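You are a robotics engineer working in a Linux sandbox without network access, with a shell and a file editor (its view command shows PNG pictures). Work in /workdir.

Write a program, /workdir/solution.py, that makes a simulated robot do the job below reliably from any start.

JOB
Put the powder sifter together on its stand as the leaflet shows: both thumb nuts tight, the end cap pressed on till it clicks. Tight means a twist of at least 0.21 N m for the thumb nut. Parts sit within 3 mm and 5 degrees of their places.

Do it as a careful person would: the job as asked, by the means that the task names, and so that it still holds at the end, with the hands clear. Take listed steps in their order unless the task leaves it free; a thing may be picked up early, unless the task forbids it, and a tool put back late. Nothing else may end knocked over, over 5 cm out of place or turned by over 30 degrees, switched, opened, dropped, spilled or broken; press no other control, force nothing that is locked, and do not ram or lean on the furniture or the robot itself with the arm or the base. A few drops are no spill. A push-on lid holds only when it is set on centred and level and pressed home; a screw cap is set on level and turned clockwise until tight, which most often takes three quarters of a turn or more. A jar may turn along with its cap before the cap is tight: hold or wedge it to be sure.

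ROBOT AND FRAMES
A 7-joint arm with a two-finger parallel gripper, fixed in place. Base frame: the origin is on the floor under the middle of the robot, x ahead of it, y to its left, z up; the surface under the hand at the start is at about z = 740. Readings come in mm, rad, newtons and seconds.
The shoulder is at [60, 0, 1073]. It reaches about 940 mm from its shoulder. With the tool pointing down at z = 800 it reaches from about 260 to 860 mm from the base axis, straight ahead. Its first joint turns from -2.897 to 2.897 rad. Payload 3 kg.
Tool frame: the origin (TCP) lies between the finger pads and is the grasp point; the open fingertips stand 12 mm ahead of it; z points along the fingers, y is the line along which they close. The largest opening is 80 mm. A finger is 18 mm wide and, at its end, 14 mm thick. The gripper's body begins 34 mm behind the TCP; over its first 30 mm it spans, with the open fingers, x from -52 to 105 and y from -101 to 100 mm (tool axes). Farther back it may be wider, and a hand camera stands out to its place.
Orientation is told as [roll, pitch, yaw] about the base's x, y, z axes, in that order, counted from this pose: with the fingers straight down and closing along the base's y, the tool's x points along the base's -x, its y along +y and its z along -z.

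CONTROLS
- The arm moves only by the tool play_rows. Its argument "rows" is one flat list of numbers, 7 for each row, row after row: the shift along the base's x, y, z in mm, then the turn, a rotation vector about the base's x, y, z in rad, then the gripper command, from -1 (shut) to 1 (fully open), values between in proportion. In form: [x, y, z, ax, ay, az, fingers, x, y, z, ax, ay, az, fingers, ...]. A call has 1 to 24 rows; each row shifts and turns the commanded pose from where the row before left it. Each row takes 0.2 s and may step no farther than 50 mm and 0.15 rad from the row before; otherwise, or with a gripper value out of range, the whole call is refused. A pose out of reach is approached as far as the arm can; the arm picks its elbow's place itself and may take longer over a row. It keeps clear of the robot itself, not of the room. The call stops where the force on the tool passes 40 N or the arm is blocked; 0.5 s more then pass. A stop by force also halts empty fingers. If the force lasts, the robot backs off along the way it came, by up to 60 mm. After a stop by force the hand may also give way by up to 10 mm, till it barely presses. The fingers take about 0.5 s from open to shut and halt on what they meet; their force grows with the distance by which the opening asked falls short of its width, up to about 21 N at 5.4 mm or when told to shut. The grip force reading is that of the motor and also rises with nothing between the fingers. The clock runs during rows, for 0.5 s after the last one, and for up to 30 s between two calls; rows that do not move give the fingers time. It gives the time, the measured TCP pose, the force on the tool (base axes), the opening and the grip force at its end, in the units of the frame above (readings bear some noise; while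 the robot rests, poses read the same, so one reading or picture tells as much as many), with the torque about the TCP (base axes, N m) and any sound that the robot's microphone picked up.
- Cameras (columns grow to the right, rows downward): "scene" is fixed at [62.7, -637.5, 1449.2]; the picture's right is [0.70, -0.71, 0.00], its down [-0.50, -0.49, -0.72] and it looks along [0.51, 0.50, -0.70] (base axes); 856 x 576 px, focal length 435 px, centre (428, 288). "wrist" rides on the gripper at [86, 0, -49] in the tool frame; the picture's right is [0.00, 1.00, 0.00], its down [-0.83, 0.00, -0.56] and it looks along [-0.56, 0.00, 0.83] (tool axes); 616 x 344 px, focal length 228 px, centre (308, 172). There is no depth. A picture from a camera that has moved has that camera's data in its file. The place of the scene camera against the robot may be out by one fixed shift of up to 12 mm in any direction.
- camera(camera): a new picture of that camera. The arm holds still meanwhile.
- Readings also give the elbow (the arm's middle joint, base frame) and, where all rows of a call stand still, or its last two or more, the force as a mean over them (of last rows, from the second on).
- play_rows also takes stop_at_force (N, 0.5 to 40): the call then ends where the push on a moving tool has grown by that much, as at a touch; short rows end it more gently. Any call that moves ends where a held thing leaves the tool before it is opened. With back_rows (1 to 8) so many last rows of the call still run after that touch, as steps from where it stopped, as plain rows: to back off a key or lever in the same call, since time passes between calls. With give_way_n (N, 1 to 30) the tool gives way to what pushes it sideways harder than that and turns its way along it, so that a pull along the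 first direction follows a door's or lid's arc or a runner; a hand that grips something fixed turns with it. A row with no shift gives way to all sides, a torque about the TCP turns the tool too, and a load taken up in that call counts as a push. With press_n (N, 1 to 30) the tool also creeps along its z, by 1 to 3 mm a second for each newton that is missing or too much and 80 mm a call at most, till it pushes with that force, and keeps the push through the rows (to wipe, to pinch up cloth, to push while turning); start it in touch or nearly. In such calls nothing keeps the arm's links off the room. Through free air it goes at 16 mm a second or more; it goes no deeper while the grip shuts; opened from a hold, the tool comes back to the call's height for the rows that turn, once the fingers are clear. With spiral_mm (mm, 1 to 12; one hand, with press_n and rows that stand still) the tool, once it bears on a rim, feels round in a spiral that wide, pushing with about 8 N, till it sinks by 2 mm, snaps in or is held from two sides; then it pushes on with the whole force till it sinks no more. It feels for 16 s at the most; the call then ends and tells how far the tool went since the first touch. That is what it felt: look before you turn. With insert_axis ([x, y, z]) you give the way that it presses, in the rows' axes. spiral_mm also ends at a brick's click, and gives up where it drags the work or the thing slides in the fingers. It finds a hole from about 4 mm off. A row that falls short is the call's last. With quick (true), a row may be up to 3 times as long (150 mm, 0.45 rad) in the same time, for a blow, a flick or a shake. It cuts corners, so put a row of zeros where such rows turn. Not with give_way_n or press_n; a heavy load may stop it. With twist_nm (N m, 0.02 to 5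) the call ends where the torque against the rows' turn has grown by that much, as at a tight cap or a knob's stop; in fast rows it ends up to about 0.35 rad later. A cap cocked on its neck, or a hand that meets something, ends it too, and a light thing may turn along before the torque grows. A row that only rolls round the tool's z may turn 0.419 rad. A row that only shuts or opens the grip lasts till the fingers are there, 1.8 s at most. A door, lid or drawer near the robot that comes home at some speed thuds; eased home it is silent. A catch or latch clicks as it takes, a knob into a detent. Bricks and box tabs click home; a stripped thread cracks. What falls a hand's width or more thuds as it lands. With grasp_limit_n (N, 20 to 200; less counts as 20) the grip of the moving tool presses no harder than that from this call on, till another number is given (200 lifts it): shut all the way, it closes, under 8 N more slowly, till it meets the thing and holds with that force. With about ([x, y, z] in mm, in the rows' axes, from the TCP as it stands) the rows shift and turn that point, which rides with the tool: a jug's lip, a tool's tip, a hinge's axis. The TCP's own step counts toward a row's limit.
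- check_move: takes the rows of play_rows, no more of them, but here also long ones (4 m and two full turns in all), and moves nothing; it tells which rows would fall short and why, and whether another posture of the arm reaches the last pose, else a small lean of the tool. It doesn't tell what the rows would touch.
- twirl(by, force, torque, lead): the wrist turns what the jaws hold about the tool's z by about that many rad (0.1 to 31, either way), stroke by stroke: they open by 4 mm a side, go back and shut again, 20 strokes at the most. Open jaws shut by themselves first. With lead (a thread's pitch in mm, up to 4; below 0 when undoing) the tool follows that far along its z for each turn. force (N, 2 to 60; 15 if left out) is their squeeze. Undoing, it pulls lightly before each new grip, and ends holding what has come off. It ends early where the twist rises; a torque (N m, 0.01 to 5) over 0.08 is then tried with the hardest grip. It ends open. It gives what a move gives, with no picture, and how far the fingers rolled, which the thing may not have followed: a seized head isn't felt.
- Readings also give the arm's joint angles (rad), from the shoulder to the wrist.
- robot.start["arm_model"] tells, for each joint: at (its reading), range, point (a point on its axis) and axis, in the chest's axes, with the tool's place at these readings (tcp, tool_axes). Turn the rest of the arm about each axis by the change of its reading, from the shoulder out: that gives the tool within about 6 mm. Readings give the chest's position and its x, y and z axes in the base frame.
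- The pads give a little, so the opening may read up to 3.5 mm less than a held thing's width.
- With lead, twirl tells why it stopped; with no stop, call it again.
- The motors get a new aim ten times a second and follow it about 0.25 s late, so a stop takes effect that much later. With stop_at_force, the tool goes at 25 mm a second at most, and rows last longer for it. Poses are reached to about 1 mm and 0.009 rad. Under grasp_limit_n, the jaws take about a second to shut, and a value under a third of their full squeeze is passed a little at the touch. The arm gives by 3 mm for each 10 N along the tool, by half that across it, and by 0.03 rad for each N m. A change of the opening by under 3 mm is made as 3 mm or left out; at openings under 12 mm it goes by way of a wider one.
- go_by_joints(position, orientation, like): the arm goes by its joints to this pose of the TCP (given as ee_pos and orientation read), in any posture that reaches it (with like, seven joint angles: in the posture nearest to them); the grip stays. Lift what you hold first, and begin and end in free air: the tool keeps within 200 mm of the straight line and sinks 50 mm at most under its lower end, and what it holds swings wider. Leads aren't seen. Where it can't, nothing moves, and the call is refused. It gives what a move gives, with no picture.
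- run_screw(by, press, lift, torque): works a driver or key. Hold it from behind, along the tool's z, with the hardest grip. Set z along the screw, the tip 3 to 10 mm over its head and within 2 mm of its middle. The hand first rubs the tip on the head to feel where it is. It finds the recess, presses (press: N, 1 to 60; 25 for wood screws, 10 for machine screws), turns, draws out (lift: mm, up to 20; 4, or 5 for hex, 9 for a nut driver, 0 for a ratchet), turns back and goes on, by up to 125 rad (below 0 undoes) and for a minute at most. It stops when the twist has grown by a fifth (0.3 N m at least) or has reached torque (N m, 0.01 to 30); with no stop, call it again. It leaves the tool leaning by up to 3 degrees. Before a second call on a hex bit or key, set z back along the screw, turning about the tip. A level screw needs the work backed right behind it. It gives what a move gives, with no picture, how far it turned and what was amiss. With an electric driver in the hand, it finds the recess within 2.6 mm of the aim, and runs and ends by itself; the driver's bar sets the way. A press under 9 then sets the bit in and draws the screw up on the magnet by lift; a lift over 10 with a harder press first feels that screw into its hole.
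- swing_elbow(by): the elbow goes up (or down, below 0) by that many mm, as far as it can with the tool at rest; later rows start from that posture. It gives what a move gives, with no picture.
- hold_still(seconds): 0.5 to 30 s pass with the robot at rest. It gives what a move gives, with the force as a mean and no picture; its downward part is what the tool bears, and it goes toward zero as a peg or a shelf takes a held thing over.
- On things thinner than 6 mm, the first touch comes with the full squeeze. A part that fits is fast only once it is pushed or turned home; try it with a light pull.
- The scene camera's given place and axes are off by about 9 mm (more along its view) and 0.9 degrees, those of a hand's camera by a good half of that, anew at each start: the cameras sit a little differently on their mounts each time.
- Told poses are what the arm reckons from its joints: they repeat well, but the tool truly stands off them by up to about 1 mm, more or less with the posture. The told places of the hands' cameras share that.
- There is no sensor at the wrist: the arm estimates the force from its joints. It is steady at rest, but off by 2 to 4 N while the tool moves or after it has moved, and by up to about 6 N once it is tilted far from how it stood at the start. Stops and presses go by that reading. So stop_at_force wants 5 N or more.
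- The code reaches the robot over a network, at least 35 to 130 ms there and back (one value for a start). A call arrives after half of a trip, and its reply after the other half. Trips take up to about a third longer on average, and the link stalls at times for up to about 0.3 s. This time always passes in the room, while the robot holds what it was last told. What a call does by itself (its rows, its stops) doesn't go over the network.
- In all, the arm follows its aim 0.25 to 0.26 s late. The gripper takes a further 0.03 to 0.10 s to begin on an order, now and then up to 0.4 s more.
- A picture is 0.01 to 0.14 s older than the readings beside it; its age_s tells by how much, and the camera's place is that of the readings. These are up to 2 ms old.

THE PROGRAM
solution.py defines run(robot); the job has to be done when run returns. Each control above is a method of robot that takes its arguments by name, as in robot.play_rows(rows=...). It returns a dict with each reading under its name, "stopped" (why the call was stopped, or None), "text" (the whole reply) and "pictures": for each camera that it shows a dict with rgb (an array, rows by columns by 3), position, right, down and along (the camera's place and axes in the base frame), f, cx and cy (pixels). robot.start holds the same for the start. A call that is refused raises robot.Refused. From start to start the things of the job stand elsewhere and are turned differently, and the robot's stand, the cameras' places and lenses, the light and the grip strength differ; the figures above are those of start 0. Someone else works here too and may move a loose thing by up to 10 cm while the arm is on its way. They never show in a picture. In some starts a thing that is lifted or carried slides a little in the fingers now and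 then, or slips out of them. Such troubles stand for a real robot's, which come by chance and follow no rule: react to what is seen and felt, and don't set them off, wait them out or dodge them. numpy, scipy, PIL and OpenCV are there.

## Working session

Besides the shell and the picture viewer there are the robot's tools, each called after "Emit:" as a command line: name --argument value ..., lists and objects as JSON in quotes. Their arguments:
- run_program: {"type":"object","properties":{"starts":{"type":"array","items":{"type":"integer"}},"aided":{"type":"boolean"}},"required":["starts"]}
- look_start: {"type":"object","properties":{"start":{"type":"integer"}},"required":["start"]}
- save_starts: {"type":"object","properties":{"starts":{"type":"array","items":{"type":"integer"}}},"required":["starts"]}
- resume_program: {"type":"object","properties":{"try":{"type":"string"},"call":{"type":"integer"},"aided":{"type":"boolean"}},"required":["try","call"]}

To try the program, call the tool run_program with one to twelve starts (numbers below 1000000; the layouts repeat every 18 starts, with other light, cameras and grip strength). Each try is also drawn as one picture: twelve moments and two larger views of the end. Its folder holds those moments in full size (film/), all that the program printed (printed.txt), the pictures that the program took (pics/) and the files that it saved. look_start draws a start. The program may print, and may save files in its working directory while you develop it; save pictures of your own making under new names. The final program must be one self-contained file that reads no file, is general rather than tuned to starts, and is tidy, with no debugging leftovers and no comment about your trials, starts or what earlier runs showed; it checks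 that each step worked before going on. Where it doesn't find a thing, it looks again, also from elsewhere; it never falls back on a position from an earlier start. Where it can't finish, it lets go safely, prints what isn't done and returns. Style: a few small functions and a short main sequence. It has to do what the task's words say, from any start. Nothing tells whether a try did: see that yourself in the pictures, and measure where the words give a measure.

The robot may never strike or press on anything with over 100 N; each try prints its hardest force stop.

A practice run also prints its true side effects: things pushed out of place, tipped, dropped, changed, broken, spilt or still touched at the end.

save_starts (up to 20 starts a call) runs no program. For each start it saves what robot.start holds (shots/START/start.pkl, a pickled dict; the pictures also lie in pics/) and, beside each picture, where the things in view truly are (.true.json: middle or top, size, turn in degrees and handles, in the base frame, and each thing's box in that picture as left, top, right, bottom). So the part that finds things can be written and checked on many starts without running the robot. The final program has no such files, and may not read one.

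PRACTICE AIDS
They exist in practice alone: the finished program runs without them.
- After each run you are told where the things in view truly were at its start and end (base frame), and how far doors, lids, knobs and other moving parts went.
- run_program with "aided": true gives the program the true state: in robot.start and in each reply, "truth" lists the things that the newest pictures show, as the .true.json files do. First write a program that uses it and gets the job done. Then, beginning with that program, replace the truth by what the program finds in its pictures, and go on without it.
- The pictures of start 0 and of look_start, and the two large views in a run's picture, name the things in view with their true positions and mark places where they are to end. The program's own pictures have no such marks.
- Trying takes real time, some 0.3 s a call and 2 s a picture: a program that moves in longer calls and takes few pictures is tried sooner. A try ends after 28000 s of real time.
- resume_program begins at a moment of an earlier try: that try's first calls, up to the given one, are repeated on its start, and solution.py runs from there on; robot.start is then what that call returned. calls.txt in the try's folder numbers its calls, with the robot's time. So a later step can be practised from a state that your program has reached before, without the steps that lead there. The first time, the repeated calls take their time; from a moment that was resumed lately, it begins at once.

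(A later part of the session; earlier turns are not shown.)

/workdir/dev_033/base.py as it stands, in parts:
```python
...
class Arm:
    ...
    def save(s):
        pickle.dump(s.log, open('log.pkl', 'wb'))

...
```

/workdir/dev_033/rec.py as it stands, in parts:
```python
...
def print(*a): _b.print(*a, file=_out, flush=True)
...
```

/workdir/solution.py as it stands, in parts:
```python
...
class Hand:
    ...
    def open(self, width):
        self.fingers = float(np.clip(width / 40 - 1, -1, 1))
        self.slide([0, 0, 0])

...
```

Emit:
run_program --starts '[206,207,208,209,210,211,212,213,214,215,216,217]'

```text
start 206: the program ran to its end; ended at 768 s after 287 calls; force stops 0; side effects: none; picture: runs/050_start206/film.png
truly, at the start (base frame, mm): catch cup middle [200.0, 364.0, 770.0], turned 141.0 degrees; hopper cradle middle [256.0, 612.0, 746.0], turned 18.0 degrees; sifter hopper middle [73.0, 511.0, 776.0], turned 135.0 degrees; sieve disc middle [727.0, 245.0, 759.0], turned -12.0 degrees; sifter paddle middle [494.0, 256.0, 788.0], turned -32.0 degrees; bridge bar middle [621.0, 373.0, 746.0], turned 131.0 degrees; sifter crank middle [491.0, 526.0, 759.0], turned 81.0 degrees; thumb nut middle [313.0, 281.0, 748.0], turned -65.0 degrees; thumb nut middle [420.0, 556.0, 748.0], turned 38.0 degrees; end cap middle [599.0, 151.0, 748.0], turned -25.0 degrees
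truly, at the end (base frame, mm): catch cup middle [325.0, 424.0, 782.0], turned 81.0 degrees; hopper cradle middle [325.0, 424.0, 851.0], turned 135.0 degrees; sifter hopper middle [325.0, 424.0, 864.0], turned 135.0 degrees; sieve disc middle [326.0, 425.0, 880.0], turned 33.0 degrees; sifter paddle middle [326.0, 425.0, 902.0], turned -45.0 degrees; bridge bar middle [325.0, 425.0, 911.0], turned 135.0 degrees; sifter crank middle [341.0, 409.0, 937.0], turned -45.0 degrees; thumb nut middle [269.0, 481.0, 925.0], turned -28.0 degrees; thumb nut middle [382.0, 368.0, 925.0], turned 121.0 degrees; end cap middle [327.0, 425.0, 939.0], turned 65.0 degrees; peg block middle [493.0, 256.0, 754.0], turned -32.0 degrees; leaflet middle [611.0, 634.0, 873.0], turned -48.0 degrees
The sifter is put together.

start 207: the program ran to its end; ended at 1057 s after 433 calls; force stops 0; side effects: none; picture: runs/050_start207/film.png
truly, at the start (base frame, mm): catch cup middle [75.0, 577.0, 770.0], turned 123.0 degrees; hopper cradle middle [180.0, 773.0, 746.0], turned -43.0 degrees; sifter hopper middle [-3.0, 688.0, 776.0], turned 171.0 degrees; sieve disc middle [465.0, 490.0, 759.0], turned 121.0 degrees; sifter paddle middle [425.0, 133.0, 788.0], turned -35.0 degrees; bridge bar middle [668.0, 243.0, 746.0], turned 64.0 degrees; sifter crank middle [399.0, 597.0, 759.0], turned -155.0 degrees; thumb nut middle [95.0, 485.0, 748.0], turned -171.0 degrees; thumb nut middle [333.0, 675.0, 748.0], turned 146.0 degrees; end cap middle [507.0, 395.0, 748.0], turned 32.0 degrees
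truly, at the end (base frame, mm): catch cup middle [290.0, 461.0, 782.0], turned 108.0 degrees; hopper cradle middle [290.0, 460.0, 851.0], turned -45.0 degrees; sifter hopper middle [291.0, 460.0, 864.0], turned 171.0 degrees; sieve disc middle [291.0, 459.0, 880.0], turned 139.0 degrees; sifter paddle middle [290.0, 459.0, 902.0], turned -45.0 degrees; bridge bar middle [290.0, 460.0, 911.0], turned 135.0 degrees; sifter crank middle [306.0, 444.0, 937.0], turned -44.0 degrees; thumb nut middle [233.0, 516.0, 925.0], turned -177.0 degrees; thumb nut middle [346.0, 403.0, 925.0], turned -12.0 degrees; end cap middle [290.0, 459.0, 939.0], turned 152.0 degrees; leaflet middle [521.0, 692.0, 873.0], turned -45.0 degrees
The sifter is put together.

start 208: the program ran to its end; ended at 942 s after 351 calls; force stops 0; side effects: none; picture: runs/050_start208/film.png
truly, at the start (base frame, mm): catch cup middle [41.0, 575.0, 770.0], turned -126.0 degrees; hopper cradle middle [248.0, 759.0, 746.0], turned 163.0 degrees; sifter hopper middle [69.0, 848.0, 776.0], turned 22.0 degrees; sieve disc middle [317.0, 369.0, 759.0], turned -50.0 degrees; sifter paddle middle [488.0, 285.0, 788.0], turned -46.0 degrees; bridge bar middle [495.0, 433.0, 746.0], turned -47.0 degrees; sifter crank middle [402.0, 596.0, 759.0], turned -90.0 degrees; thumb nut middle [111.0, 602.0, 748.0], turned 51.0 degrees; thumb nut middle [153.0, 533.0, 748.0], turned -118.0 degrees; end cap middle [387.0, 451.0, 748.0], turned -163.0 degrees
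truly, at the end (base frame, mm): catch cup middle [254.0, 567.0, 782.0], turned -141.0 degrees; hopper cradle middle [255.0, 566.0, 851.0], turned -45.0 degrees; sifter hopper middle [254.0, 566.0, 864.0], turned -9.0 degrees; sieve disc middle [254.0, 566.0, 880.0], turned -51.0 degrees; bridge bar middle [254.0, 566.0, 911.0], turned -45.0 degrees; sifter crank middle [269.0, 550.0, 937.0], turned -45.0 degrees; thumb nut middle [198.0, 622.0, 925.0], turned 154.0 degrees; thumb nut middle [311.0, 509.0, 925.0], turned -38.0 degrees; end cap middle [254.0, 566.0, 939.0], turned 167.0 degrees; leaflet middle [442.0, 888.0, 873.0], turned -45.0 degrees
The sifter is put together.

start 209: the program ran to its end; ended at 735 s after 282 calls; force stops 0; side effects: none; picture: runs/050_start209/film.png
truly, at the start (base frame, mm): catch cup middle [22.0, 573.0, 770.0], turned 2.0 degrees; hopper cradle middle [171.0, 693.0, 746.0], turned -118.0 degrees; sifter hopper middle [74.0, 827.0, 776.0], turned -90.0 degrees; sieve disc middle [427.0, 543.0, 759.0], turned -53.0 degrees; sifter paddle middle [467.0, 223.0, 788.0], turned -57.0 degrees; bridge bar middle [611.0, 307.0, 746.0], turned 98.0 degrees; sifter crank middle [180.0, 365.0, 759.0], turned -75.0 degrees; thumb nut middle [342.0, 597.0, 748.0], turned -96.0 degrees; thumb nut middle [281.0, 305.0, 748.0], turned -122.0 degrees; end cap middle [527.0, 141.0, 748.0], turned -165.0 degrees
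truly, at the end (base frame, mm): catch cup middle [254.0, 495.0, 782.0], turned -13.0 degrees; hopper cradle middle [254.0, 495.0, 851.0], turned 135.0 degrees; sifter hopper middle [254.0, 495.0, 864.0], turned -134.0 degrees; sieve disc middle [255.0, 496.0, 880.0], turned -38.0 degrees; bridge bar middle [255.0, 495.0, 911.0], turned 135.0 degrees; sifter crank middle [271.0, 481.0, 937.0], turned -44.0 degrees; thumb nut middle [311.0, 438.0, 925.0], turned 150.0 degrees; thumb nut middle [198.0, 552.0, 925.0], turned -98.0 degrees; end cap middle [255.0, 496.0, 939.0], turned -75.0 degrees; leaflet middle [513.0, 766.0, 873.0], turned -43.0 degrees
The sifter is put together.

start 210: the program ran to its end; ended at 816 s after 308 calls; force stops 0; side effects: none; picture: runs/050_start210/film.png
truly, at the start (base frame, mm): catch cup middle [105.0, 508.0, 770.0], turned -119.0 degrees; hopper cradle middle [240.0, 812.0, 746.0], turned -49.0 degrees; sifter hopper middle [47.0, 822.0, 776.0], turned 129.0 degrees; sieve disc middle [320.0, 273.0, 759.0], turned -32.0 degrees; sifter paddle middle [540.0, 262.0, 788.0], turned -35.0 degrees; bridge bar middle [639.0, 451.0, 746.0], turned 25.0 degrees; sifter crank middle [501.0, 529.0, 759.0], turned -122.0 degrees; thumb nut middle [191.0, 454.0, 748.0], turned 162.0 degrees; thumb nut middle [376.0, 604.0, 748.0], turned -57.0 degrees; end cap middle [321.0, 386.0, 748.0], turned -57.0 degrees
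truly, at the end (base frame, mm): hopper cradle middle [325.0, 496.0, 851.0], turned -45.0 degrees; sifter hopper middle [325.0, 495.0, 864.0], turned 70.0 degrees; sieve disc middle [325.0, 495.0, 880.0], turned -120.0 degrees; bridge bar middle [325.0, 495.0, 911.0], turned 135.0 degrees; sifter crank middle [340.0, 481.0, 937.0], turned -46.0 degrees; thumb nut middle [268.0, 552.0, 925.0], turned -126.0 degrees; thumb nut middle [382.0, 439.0, 925.0], turned 111.0 degrees; end cap middle [325.0, 496.0, 938.0], turned -4.0 degrees; leaflet middle [492.0, 800.0, 873.0], turned -46.0 degrees
The sifter is put together.

start 211: the program ran to its end; ended at 790 s after 292 calls; force stops 0; side effects: none; picture: runs/050_start211/film.png
truly, at the start (base frame, mm): catch cup middle [620.0, 132.0, 770.0], turned 88.0 degrees; hopper cradle middle [627.0, 460.0, 746.0], turned 122.0 degrees; sifter hopper middle [391.0, 346.0, 776.0], turned 92.0 degrees; sieve disc middle [394.0, 28.0, 759.0], turned -86.0 degrees; sifter paddle middle [538.0, -24.0, 788.0], turned -87.0 degrees; bridge bar middle [780.0, -46.0, 746.0], turned 13.0 degrees; sifter crank middle [717.0, 195.0, 759.0], turned -119.0 degrees; thumb nut middle [368.0, 458.0, 748.0], turned -52.0 degrees; thumb nut middle [394.0, 128.0, 748.0], turned -136.0 degrees; end cap middle [430.0, 202.0, 748.0], turned 18.0 degrees; peg block middle [538.0, -24.0, 754.0], turned -87.0 degrees
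truly, at the end (base frame, mm): catch cup middle [530.0, 220.0, 782.0], turned 118.0 degrees; hopper cradle middle [531.0, 220.0, 851.0], turned 90.0 degrees; sifter hopper middle [531.0, 220.0, 864.0], turned 92.0 degrees; sieve disc middle [530.0, 221.0, 880.0], turned 19.0 degrees; sifter paddle middle [530.0, 221.0, 902.0], turned -90.0 degrees; bridge bar middle [530.0, 220.0, 911.0], turned 90.0 degrees; sifter crank middle [530.0, 199.0, 937.0], turned -90.0 degrees; thumb nut middle [530.0, 300.0, 925.0], turned -127.0 degrees; thumb nut middle [530.0, 140.0, 925.0], turned -115.0 degrees; end cap middle [530.0, 221.0, 938.0], turned 97.0 degrees; peg block middle [538.0, -24.0, 754.0], turned -87.0 degrees; leaflet middle [885.0, 273.0, 873.0], turned -87.0 degrees
The sifter is put together.

start 212: the program ran to its end; ended at 760 s after 288 calls; force stops 0; side effects: none; picture: runs/050_start212/film.png
truly, at the start (base frame, mm): catch cup middle [257.0, 689.0, 770.0], turned 75.0 degrees; hopper cradle middle [43.0, 720.0, 746.0], turned 47.0 degrees; sifter hopper middle [63.0, 557.0, 776.0], turned -175.0 degrees; sieve disc middle [418.0, 255.0, 759.0], turned -43.0 degrees; sifter paddle middle [442.0, 372.0, 788.0], turned -46.0 degrees; bridge bar middle [571.0, 403.0, 746.0], turned 111.0 degrees; sifter crank middle [419.0, 504.0, 759.0], turned -108.0 degrees; thumb nut middle [237.0, 450.0, 748.0], turned -49.0 degrees; thumb nut middle [176.0, 492.0, 748.0], turned 47.0 degrees; end cap middle [359.0, 436.0, 748.0], turned 9.0 degrees
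truly, at the end (base frame, mm): hopper cradle middle [255.0, 566.0, 851.0], turned 135.0 degrees; sifter hopper middle [255.0, 567.0, 864.0], turned -174.0 degrees; sieve disc middle [255.0, 566.0, 880.0], turned -13.0 degrees; bridge bar middle [254.0, 567.0, 911.0], turned 135.0 degrees; sifter crank middle [270.0, 551.0, 937.0], turned -45.0 degrees; thumb nut middle [198.0, 622.0, 925.0], turned 4.0 degrees; thumb nut middle [311.0, 509.0, 925.0], turned 86.0 degrees; end cap middle [255.0, 566.0, 938.0], turned 39.0 degrees; leaflet middle [558.0, 705.0, 873.0], turned -57.0 degrees
The sifter is put together.

start 213: the program ran to its end; ended at 852 s after 354 calls; force stops 0; side effects: none; picture: runs/050_start213/film.png
truly, at the start (base frame, mm): catch cup middle [204.0, 357.0, 770.0], turned -150.0 degrees; hopper cradle middle [188.0, 602.0, 746.0], turned 41.0 degrees; sifter hopper middle [358.0, 597.0, 776.0], turned 33.0 degrees; sieve disc middle [577.0, 305.0, 759.0], turned 42.0 degrees; sifter paddle middle [669.0, 238.0, 788.0], turned -33.0 degrees; bridge bar middle [641.0, 419.0, 746.0], turned -47.0 degrees; sifter crank middle [406.0, 470.0, 759.0], turned -108.0 degrees; thumb nut middle [220.0, 509.0, 748.0], turned 134.0 degrees; thumb nut middle [514.0, 412.0, 748.0], turned 41.0 degrees; end cap middle [426.0, 135.0, 748.0], turned -27.0 degrees
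truly, at the end (base frame, mm): catch cup middle [361.0, 389.0, 782.0], turned -135.0 degrees; hopper cradle middle [360.0, 390.0, 851.0], turned 135.0 degrees; sifter hopper middle [361.0, 389.0, 864.0], turned 63.0 degrees; sieve disc middle [362.0, 389.0, 880.0], turned -168.0 degrees; sifter paddle middle [362.0, 389.0, 902.0], turned -45.0 degrees; bridge bar middle [361.0, 389.0, 911.0], turned -45.0 degrees; sifter crank middle [377.0, 374.0, 937.0], turned -45.0 degrees; thumb nut middle [304.0, 445.0, 925.0], turned 141.0 degrees; thumb nut middle [417.0, 332.0, 925.0], turned 6.0 degrees; end cap middle [362.0, 389.0, 938.0], turned 19.0 degrees
The sifter is put together.

start 214: the program ran to its end; ended at 1120 s after 418 calls; force stops 0; side effects: none; picture: runs/050_start214/film.png
truly, at the start (base frame, mm): catch cup middle [201.0, 484.0, 770.0], turned 38.0 degrees; hopper cradle middle [265.0, 678.0, 746.0], turned -153.0 degrees; sifter hopper middle [0.0, 665.0, 776.0], turned 50.0 degrees; sieve disc middle [580.0, 390.0, 759.0], turned -73.0 degrees; sifter paddle middle [546.0, 217.0, 788.0], turned -40.0 degrees; bridge bar middle [787.0, 306.0, 746.0], turned -22.0 degrees; sifter crank middle [591.0, 89.0, 759.0], turned -109.0 degrees; thumb nut middle [540.0, 536.0, 748.0], turned 137.0 degrees; thumb nut middle [484.0, 566.0, 748.0], turned 48.0 degrees; end cap middle [748.0, 472.0, 748.0], turned -49.0 degrees
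truly, at the end (base frame, mm): catch cup middle [360.0, 460.0, 782.0], turned 143.0 degrees; hopper cradle middle [361.0, 460.0, 851.0], turned -45.0 degrees; sifter hopper middle [361.0, 460.0, 864.0], turned -26.0 degrees; sieve disc middle [361.0, 460.0, 880.0], turned -28.0 degrees; sifter paddle middle [361.0, 460.0, 902.0], turned -44.0 degrees; bridge bar middle [361.0, 460.0, 911.0], turned 135.0 degrees; sifter crank middle [376.0, 445.0, 937.0], turned -44.0 degrees; thumb nut middle [304.0, 516.0, 925.0], turned 161.0 degrees; thumb nut middle [417.0, 403.0, 925.0], turned 11.0 degrees; end cap middle [361.0, 460.0, 938.0], turned -4.0 degrees; leaflet middle [628.0, 708.0, 873.0], turned -38.0 degrees
The sifter is put together.

start 215: the program ran to its end; ended at 822 s after 321 calls; force stops 0; side effects: none; picture: runs/050_start215/film.png
truly, at the start (base frame, mm): catch cup middle [383.0, 299.0, 770.0], turned 8.0 degrees; hopper cradle middle [587.0, 322.0, 746.0], turned 138.0 degrees; sifter hopper middle [442.0, 537.0, 776.0], turned 62.0 degrees; sieve disc middle [374.0, -10.0, 759.0], turned -161.0 degrees; sifter paddle middle [378.0, -180.0, 788.0], turned -108.0 degrees; bridge bar middle [589.0, -13.0, 746.0], turned 100.0 degrees; sifter crank middle [500.0, -250.0, 759.0], turned -122.0 degrees; thumb nut middle [471.0, -5.0, 748.0], turned -163.0 degrees; thumb nut middle [408.0, 373.0, 748.0], turned -166.0 degrees; end cap middle [717.0, -10.0, 748.0], turned 141.0 degrees; peg block middle [378.0, -180.0, 754.0], turned -108.0 degrees
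truly, at the end (base frame, mm): catch cup middle [481.0, 169.0, 782.0], turned -38.0 degrees; hopper cradle middle [481.0, 170.0, 851.0], turned 90.0 degrees; sifter hopper middle [480.0, 170.0, 864.0], turned 46.0 degrees; sieve disc middle [480.0, 169.0, 880.0], turned -146.0 degrees; sifter paddle middle [481.0, 170.0, 902.0], turned -90.0 degrees; bridge bar middle [480.0, 170.0, 911.0], turned 90.0 degrees; sifter crank middle [480.0, 148.0, 937.0], turned -91.0 degrees; thumb nut middle [480.0, 250.0, 925.0], turned -155.0 degrees; thumb nut middle [480.0, 90.0, 925.0], turned 178.0 degrees; end cap middle [481.0, 170.0, 938.0], turned -159.0 degrees; leaflet middle [847.0, 253.0, 873.0], turned -95.0 degrees
The sifter is put together.

start 216: the program ran to its end; ended at 802 s after 313 calls; force stops 0; side effects: none; picture: runs/050_start216/film.png
truly, at the start (base frame, mm): catch cup middle [488.0, -234.0, 770.0], turned 143.0 degrees; hopper cradle middle [791.0, -119.0, 746.0], turned 26.0 degrees; sifter hopper middle [616.0, -91.0, 776.0], turned -55.0 degrees; sieve disc middle [316.0, -409.0, 759.0], turned -107.0 degrees; sifter paddle middle [352.0, -531.0, 788.0], turned -126.0 degrees; bridge bar middle [566.0, -616.0, 746.0], turned 81.0 degrees; sifter crank middle [467.0, -508.0, 759.0], turned 80.0 degrees; thumb nut middle [411.0, -363.0, 748.0], turned -26.0 degrees; thumb nut middle [643.0, -408.0, 748.0], turned -103.0 degrees; end cap middle [424.0, -452.0, 748.0], turned -51.0 degrees; peg block middle [352.0, -531.0, 754.0], turned -126.0 degrees
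truly, at the end (base frame, mm): catch cup middle [601.0, -290.0, 782.0], turned -127.0 degrees; hopper cradle middle [602.0, -290.0, 851.0], turned 45.0 degrees; sifter hopper middle [602.0, -289.0, 864.0], turned -54.0 degrees; sieve disc middle [602.0, -288.0, 880.0], turned -77.0 degrees; bridge bar middle [602.0, -290.0, 911.0], turned -135.0 degrees; sifter crank middle [587.0, -304.0, 937.0], turned -134.0 degrees; thumb nut middle [658.0, -233.0, 925.0], turned 10.0 degrees; thumb nut middle [544.0, -346.0, 925.0], turned 139.0 degrees; end cap middle [602.0, -289.0, 939.0], turned 24.0 degrees; leaflet middle [885.0, -432.0, 873.0], turned -138.0 degrees
The sifter is put together.

start 217: the program ran to its end; ended at 917 s after 414 calls; force stops 0; side effects: none; picture: runs/050_start217/film.png
truly, at the start (base frame, mm): catch cup middle [421.0, 673.0, 770.0], turned -94.0 degrees; hopper cradle middle [255.0, 817.0, 746.0], turned -38.0 degrees; sifter hopper middle [89.0, 770.0, 776.0], turned 24.0 degrees; sieve disc middle [504.0, 587.0, 759.0], turned -55.0 degrees; sifter paddle middle [672.0, 343.0, 788.0], turned -74.0 degrees; bridge bar middle [600.0, 495.0, 746.0], turned -124.0 degrees; sifter crank middle [460.0, 332.0, 759.0], turned -121.0 degrees; thumb nut middle [136.0, 523.0, 748.0], turned 13.0 degrees; thumb nut middle [268.0, 391.0, 748.0], turned -84.0 degrees; end cap middle [644.0, 407.0, 748.0], turned -45.0 degrees
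truly, at the end (base frame, mm): catch cup middle [360.0, 530.0, 782.0], turned -18.0 degrees; hopper cradle middle [361.0, 531.0, 851.0], turned -45.0 degrees; sifter hopper middle [360.0, 531.0, 864.0], turned 24.0 degrees; sieve disc middle [360.0, 530.0, 880.0], turned -24.0 degrees; bridge bar middle [361.0, 530.0, 911.0], turned -45.0 degrees; sifter crank middle [376.0, 514.0, 937.0], turned -45.0 degrees; thumb nut middle [304.0, 587.0, 925.0], turned 4.0 degrees; thumb nut middle [417.0, 474.0, 925.0], turned -65.0 degrees; end cap middle [360.0, 529.0, 938.0], turned 31.0 degrees
The sifter is put together.
```

```bash
cd /workdir; cmp solution.py final_050.py && echo same; python3 - <<'E'
import glob, json, os, numpy as np
from PIL import Image, ImageDraw
tiles=[]
for d in sorted(glob.glob('runs/050_*')):
    js=sorted(glob.glob(d+'/pics/*_wrist.json'))
    dips=[-json.load(open(j))['along'][2] for j in js]
    sv=[abs(x-0.951)<0.006 and json.load(open(j))['position'][2]>1040 for x,j in zip(dips,js)]
    starts=[i for i in range(len(sv)-1) if sv[i] and sv[i+1] and not (i and sv[i-1]) and not (i>1 and sv[i-2])]
    print(d[-3:], 'surveys at', [os.path.basename(js[i])[:3] for i in starts])
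    for i in starts[1:]:
        for k in (i-1, i+1):
            im=Image.open(js[k][:-4]+'png').convert('RGB').resize((400,224)); ImageDraw.Draw(im).text((4,4),d[-3:]+' '+os.path.basename(js[k])[:3],fill=(255,255,0)); tiles.append(im)
W=4; sheet=Image.new('RGB',(400*W,224*((len(tiles)+W-1)//W)))
for n,t in enumerate(tiles): sheet.paste(t,(400*(n%W),224*(n//W)))
sheet.save('/tmp/recov.png'); print(len(tiles))
E
```

```text
same
206 surveys at ['021']
207 surveys at ['021', '287', '344']
208 surveys at ['021', '202']
209 surveys at ['021']
210 surveys at ['021']
211 surveys at ['022']
212 surveys at ['021']
213 surveys at ['022']
214 surveys at ['021', '116', '255']
215 surveys at ['022']
216 surveys at ['022']
217 surveys at ['021', '392']
12
```

View /workdir/runs/050_start210/film.png

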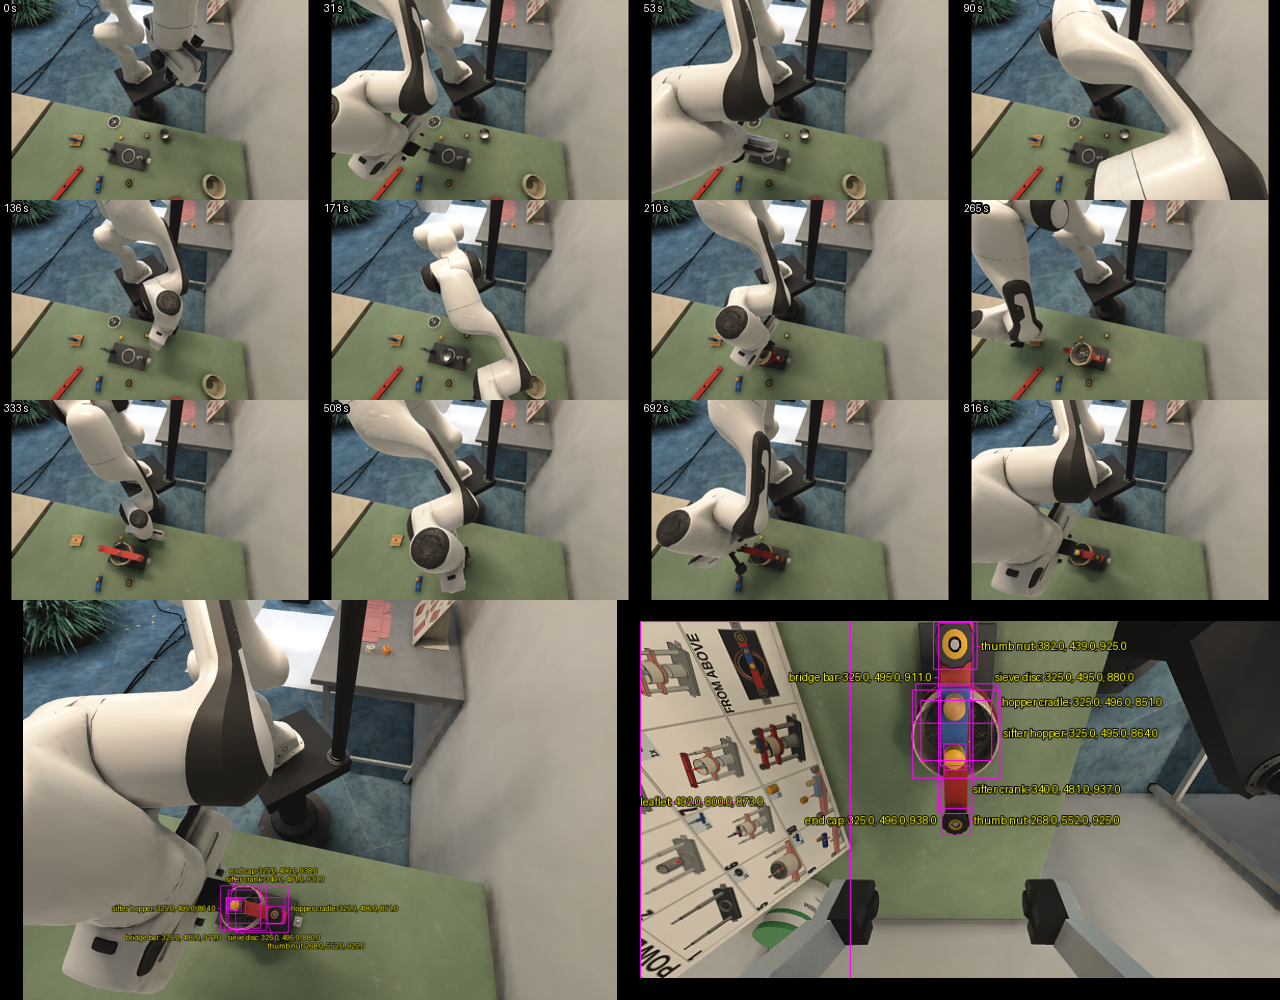

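View /workdir/runs/050_start212/film.png

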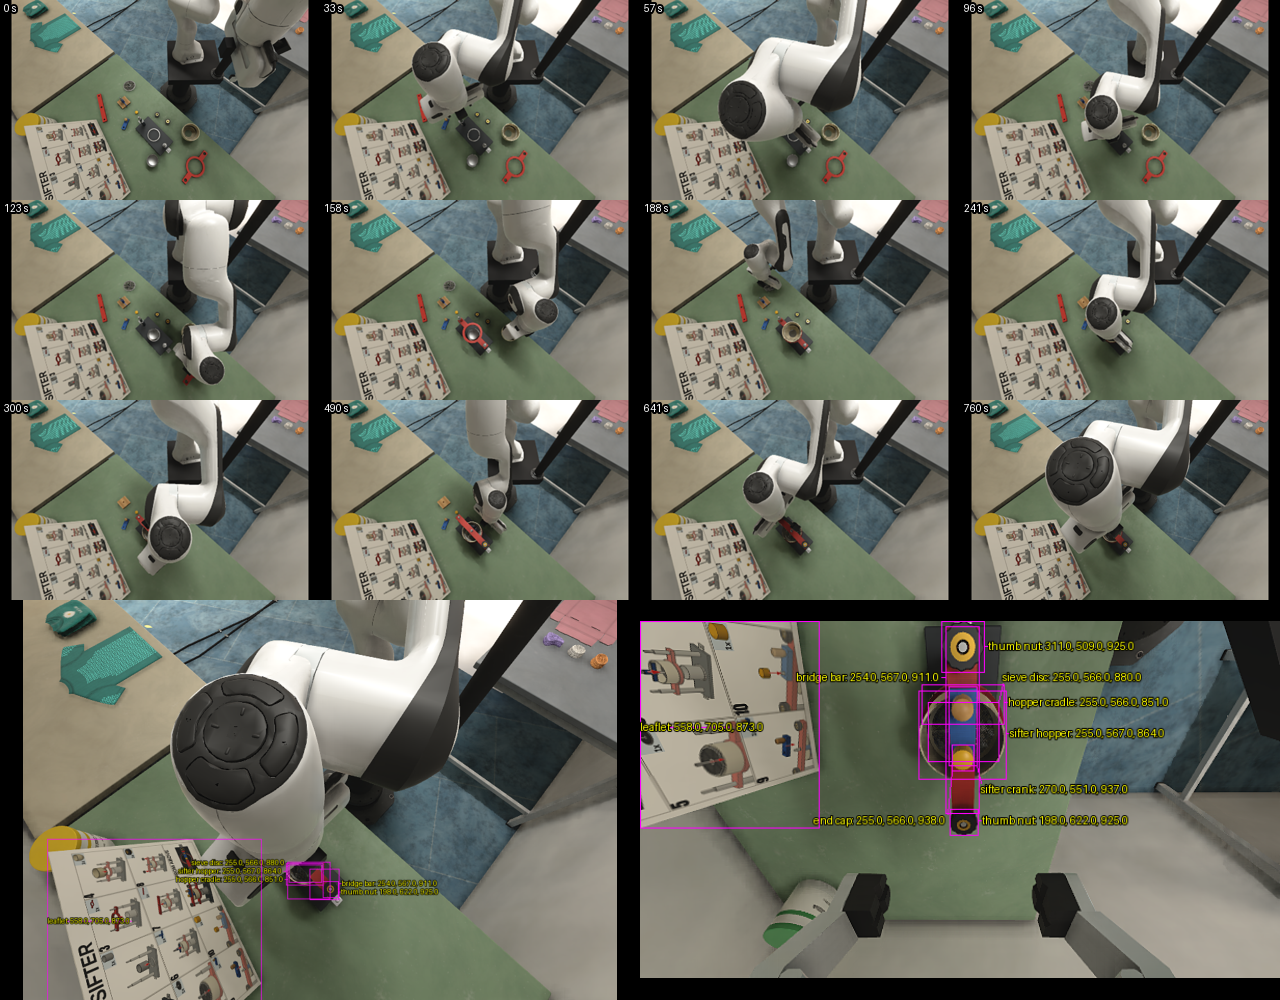

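View /tmp/recov.png

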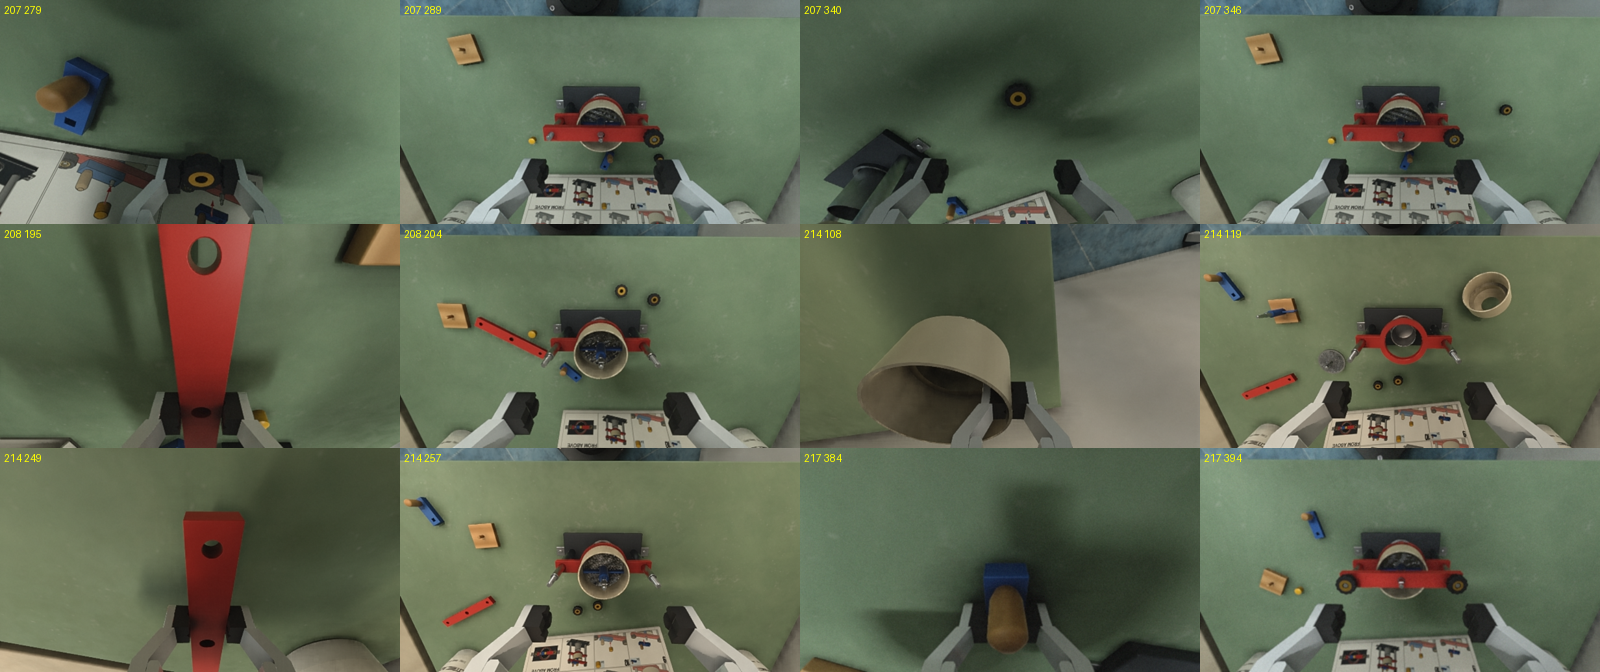

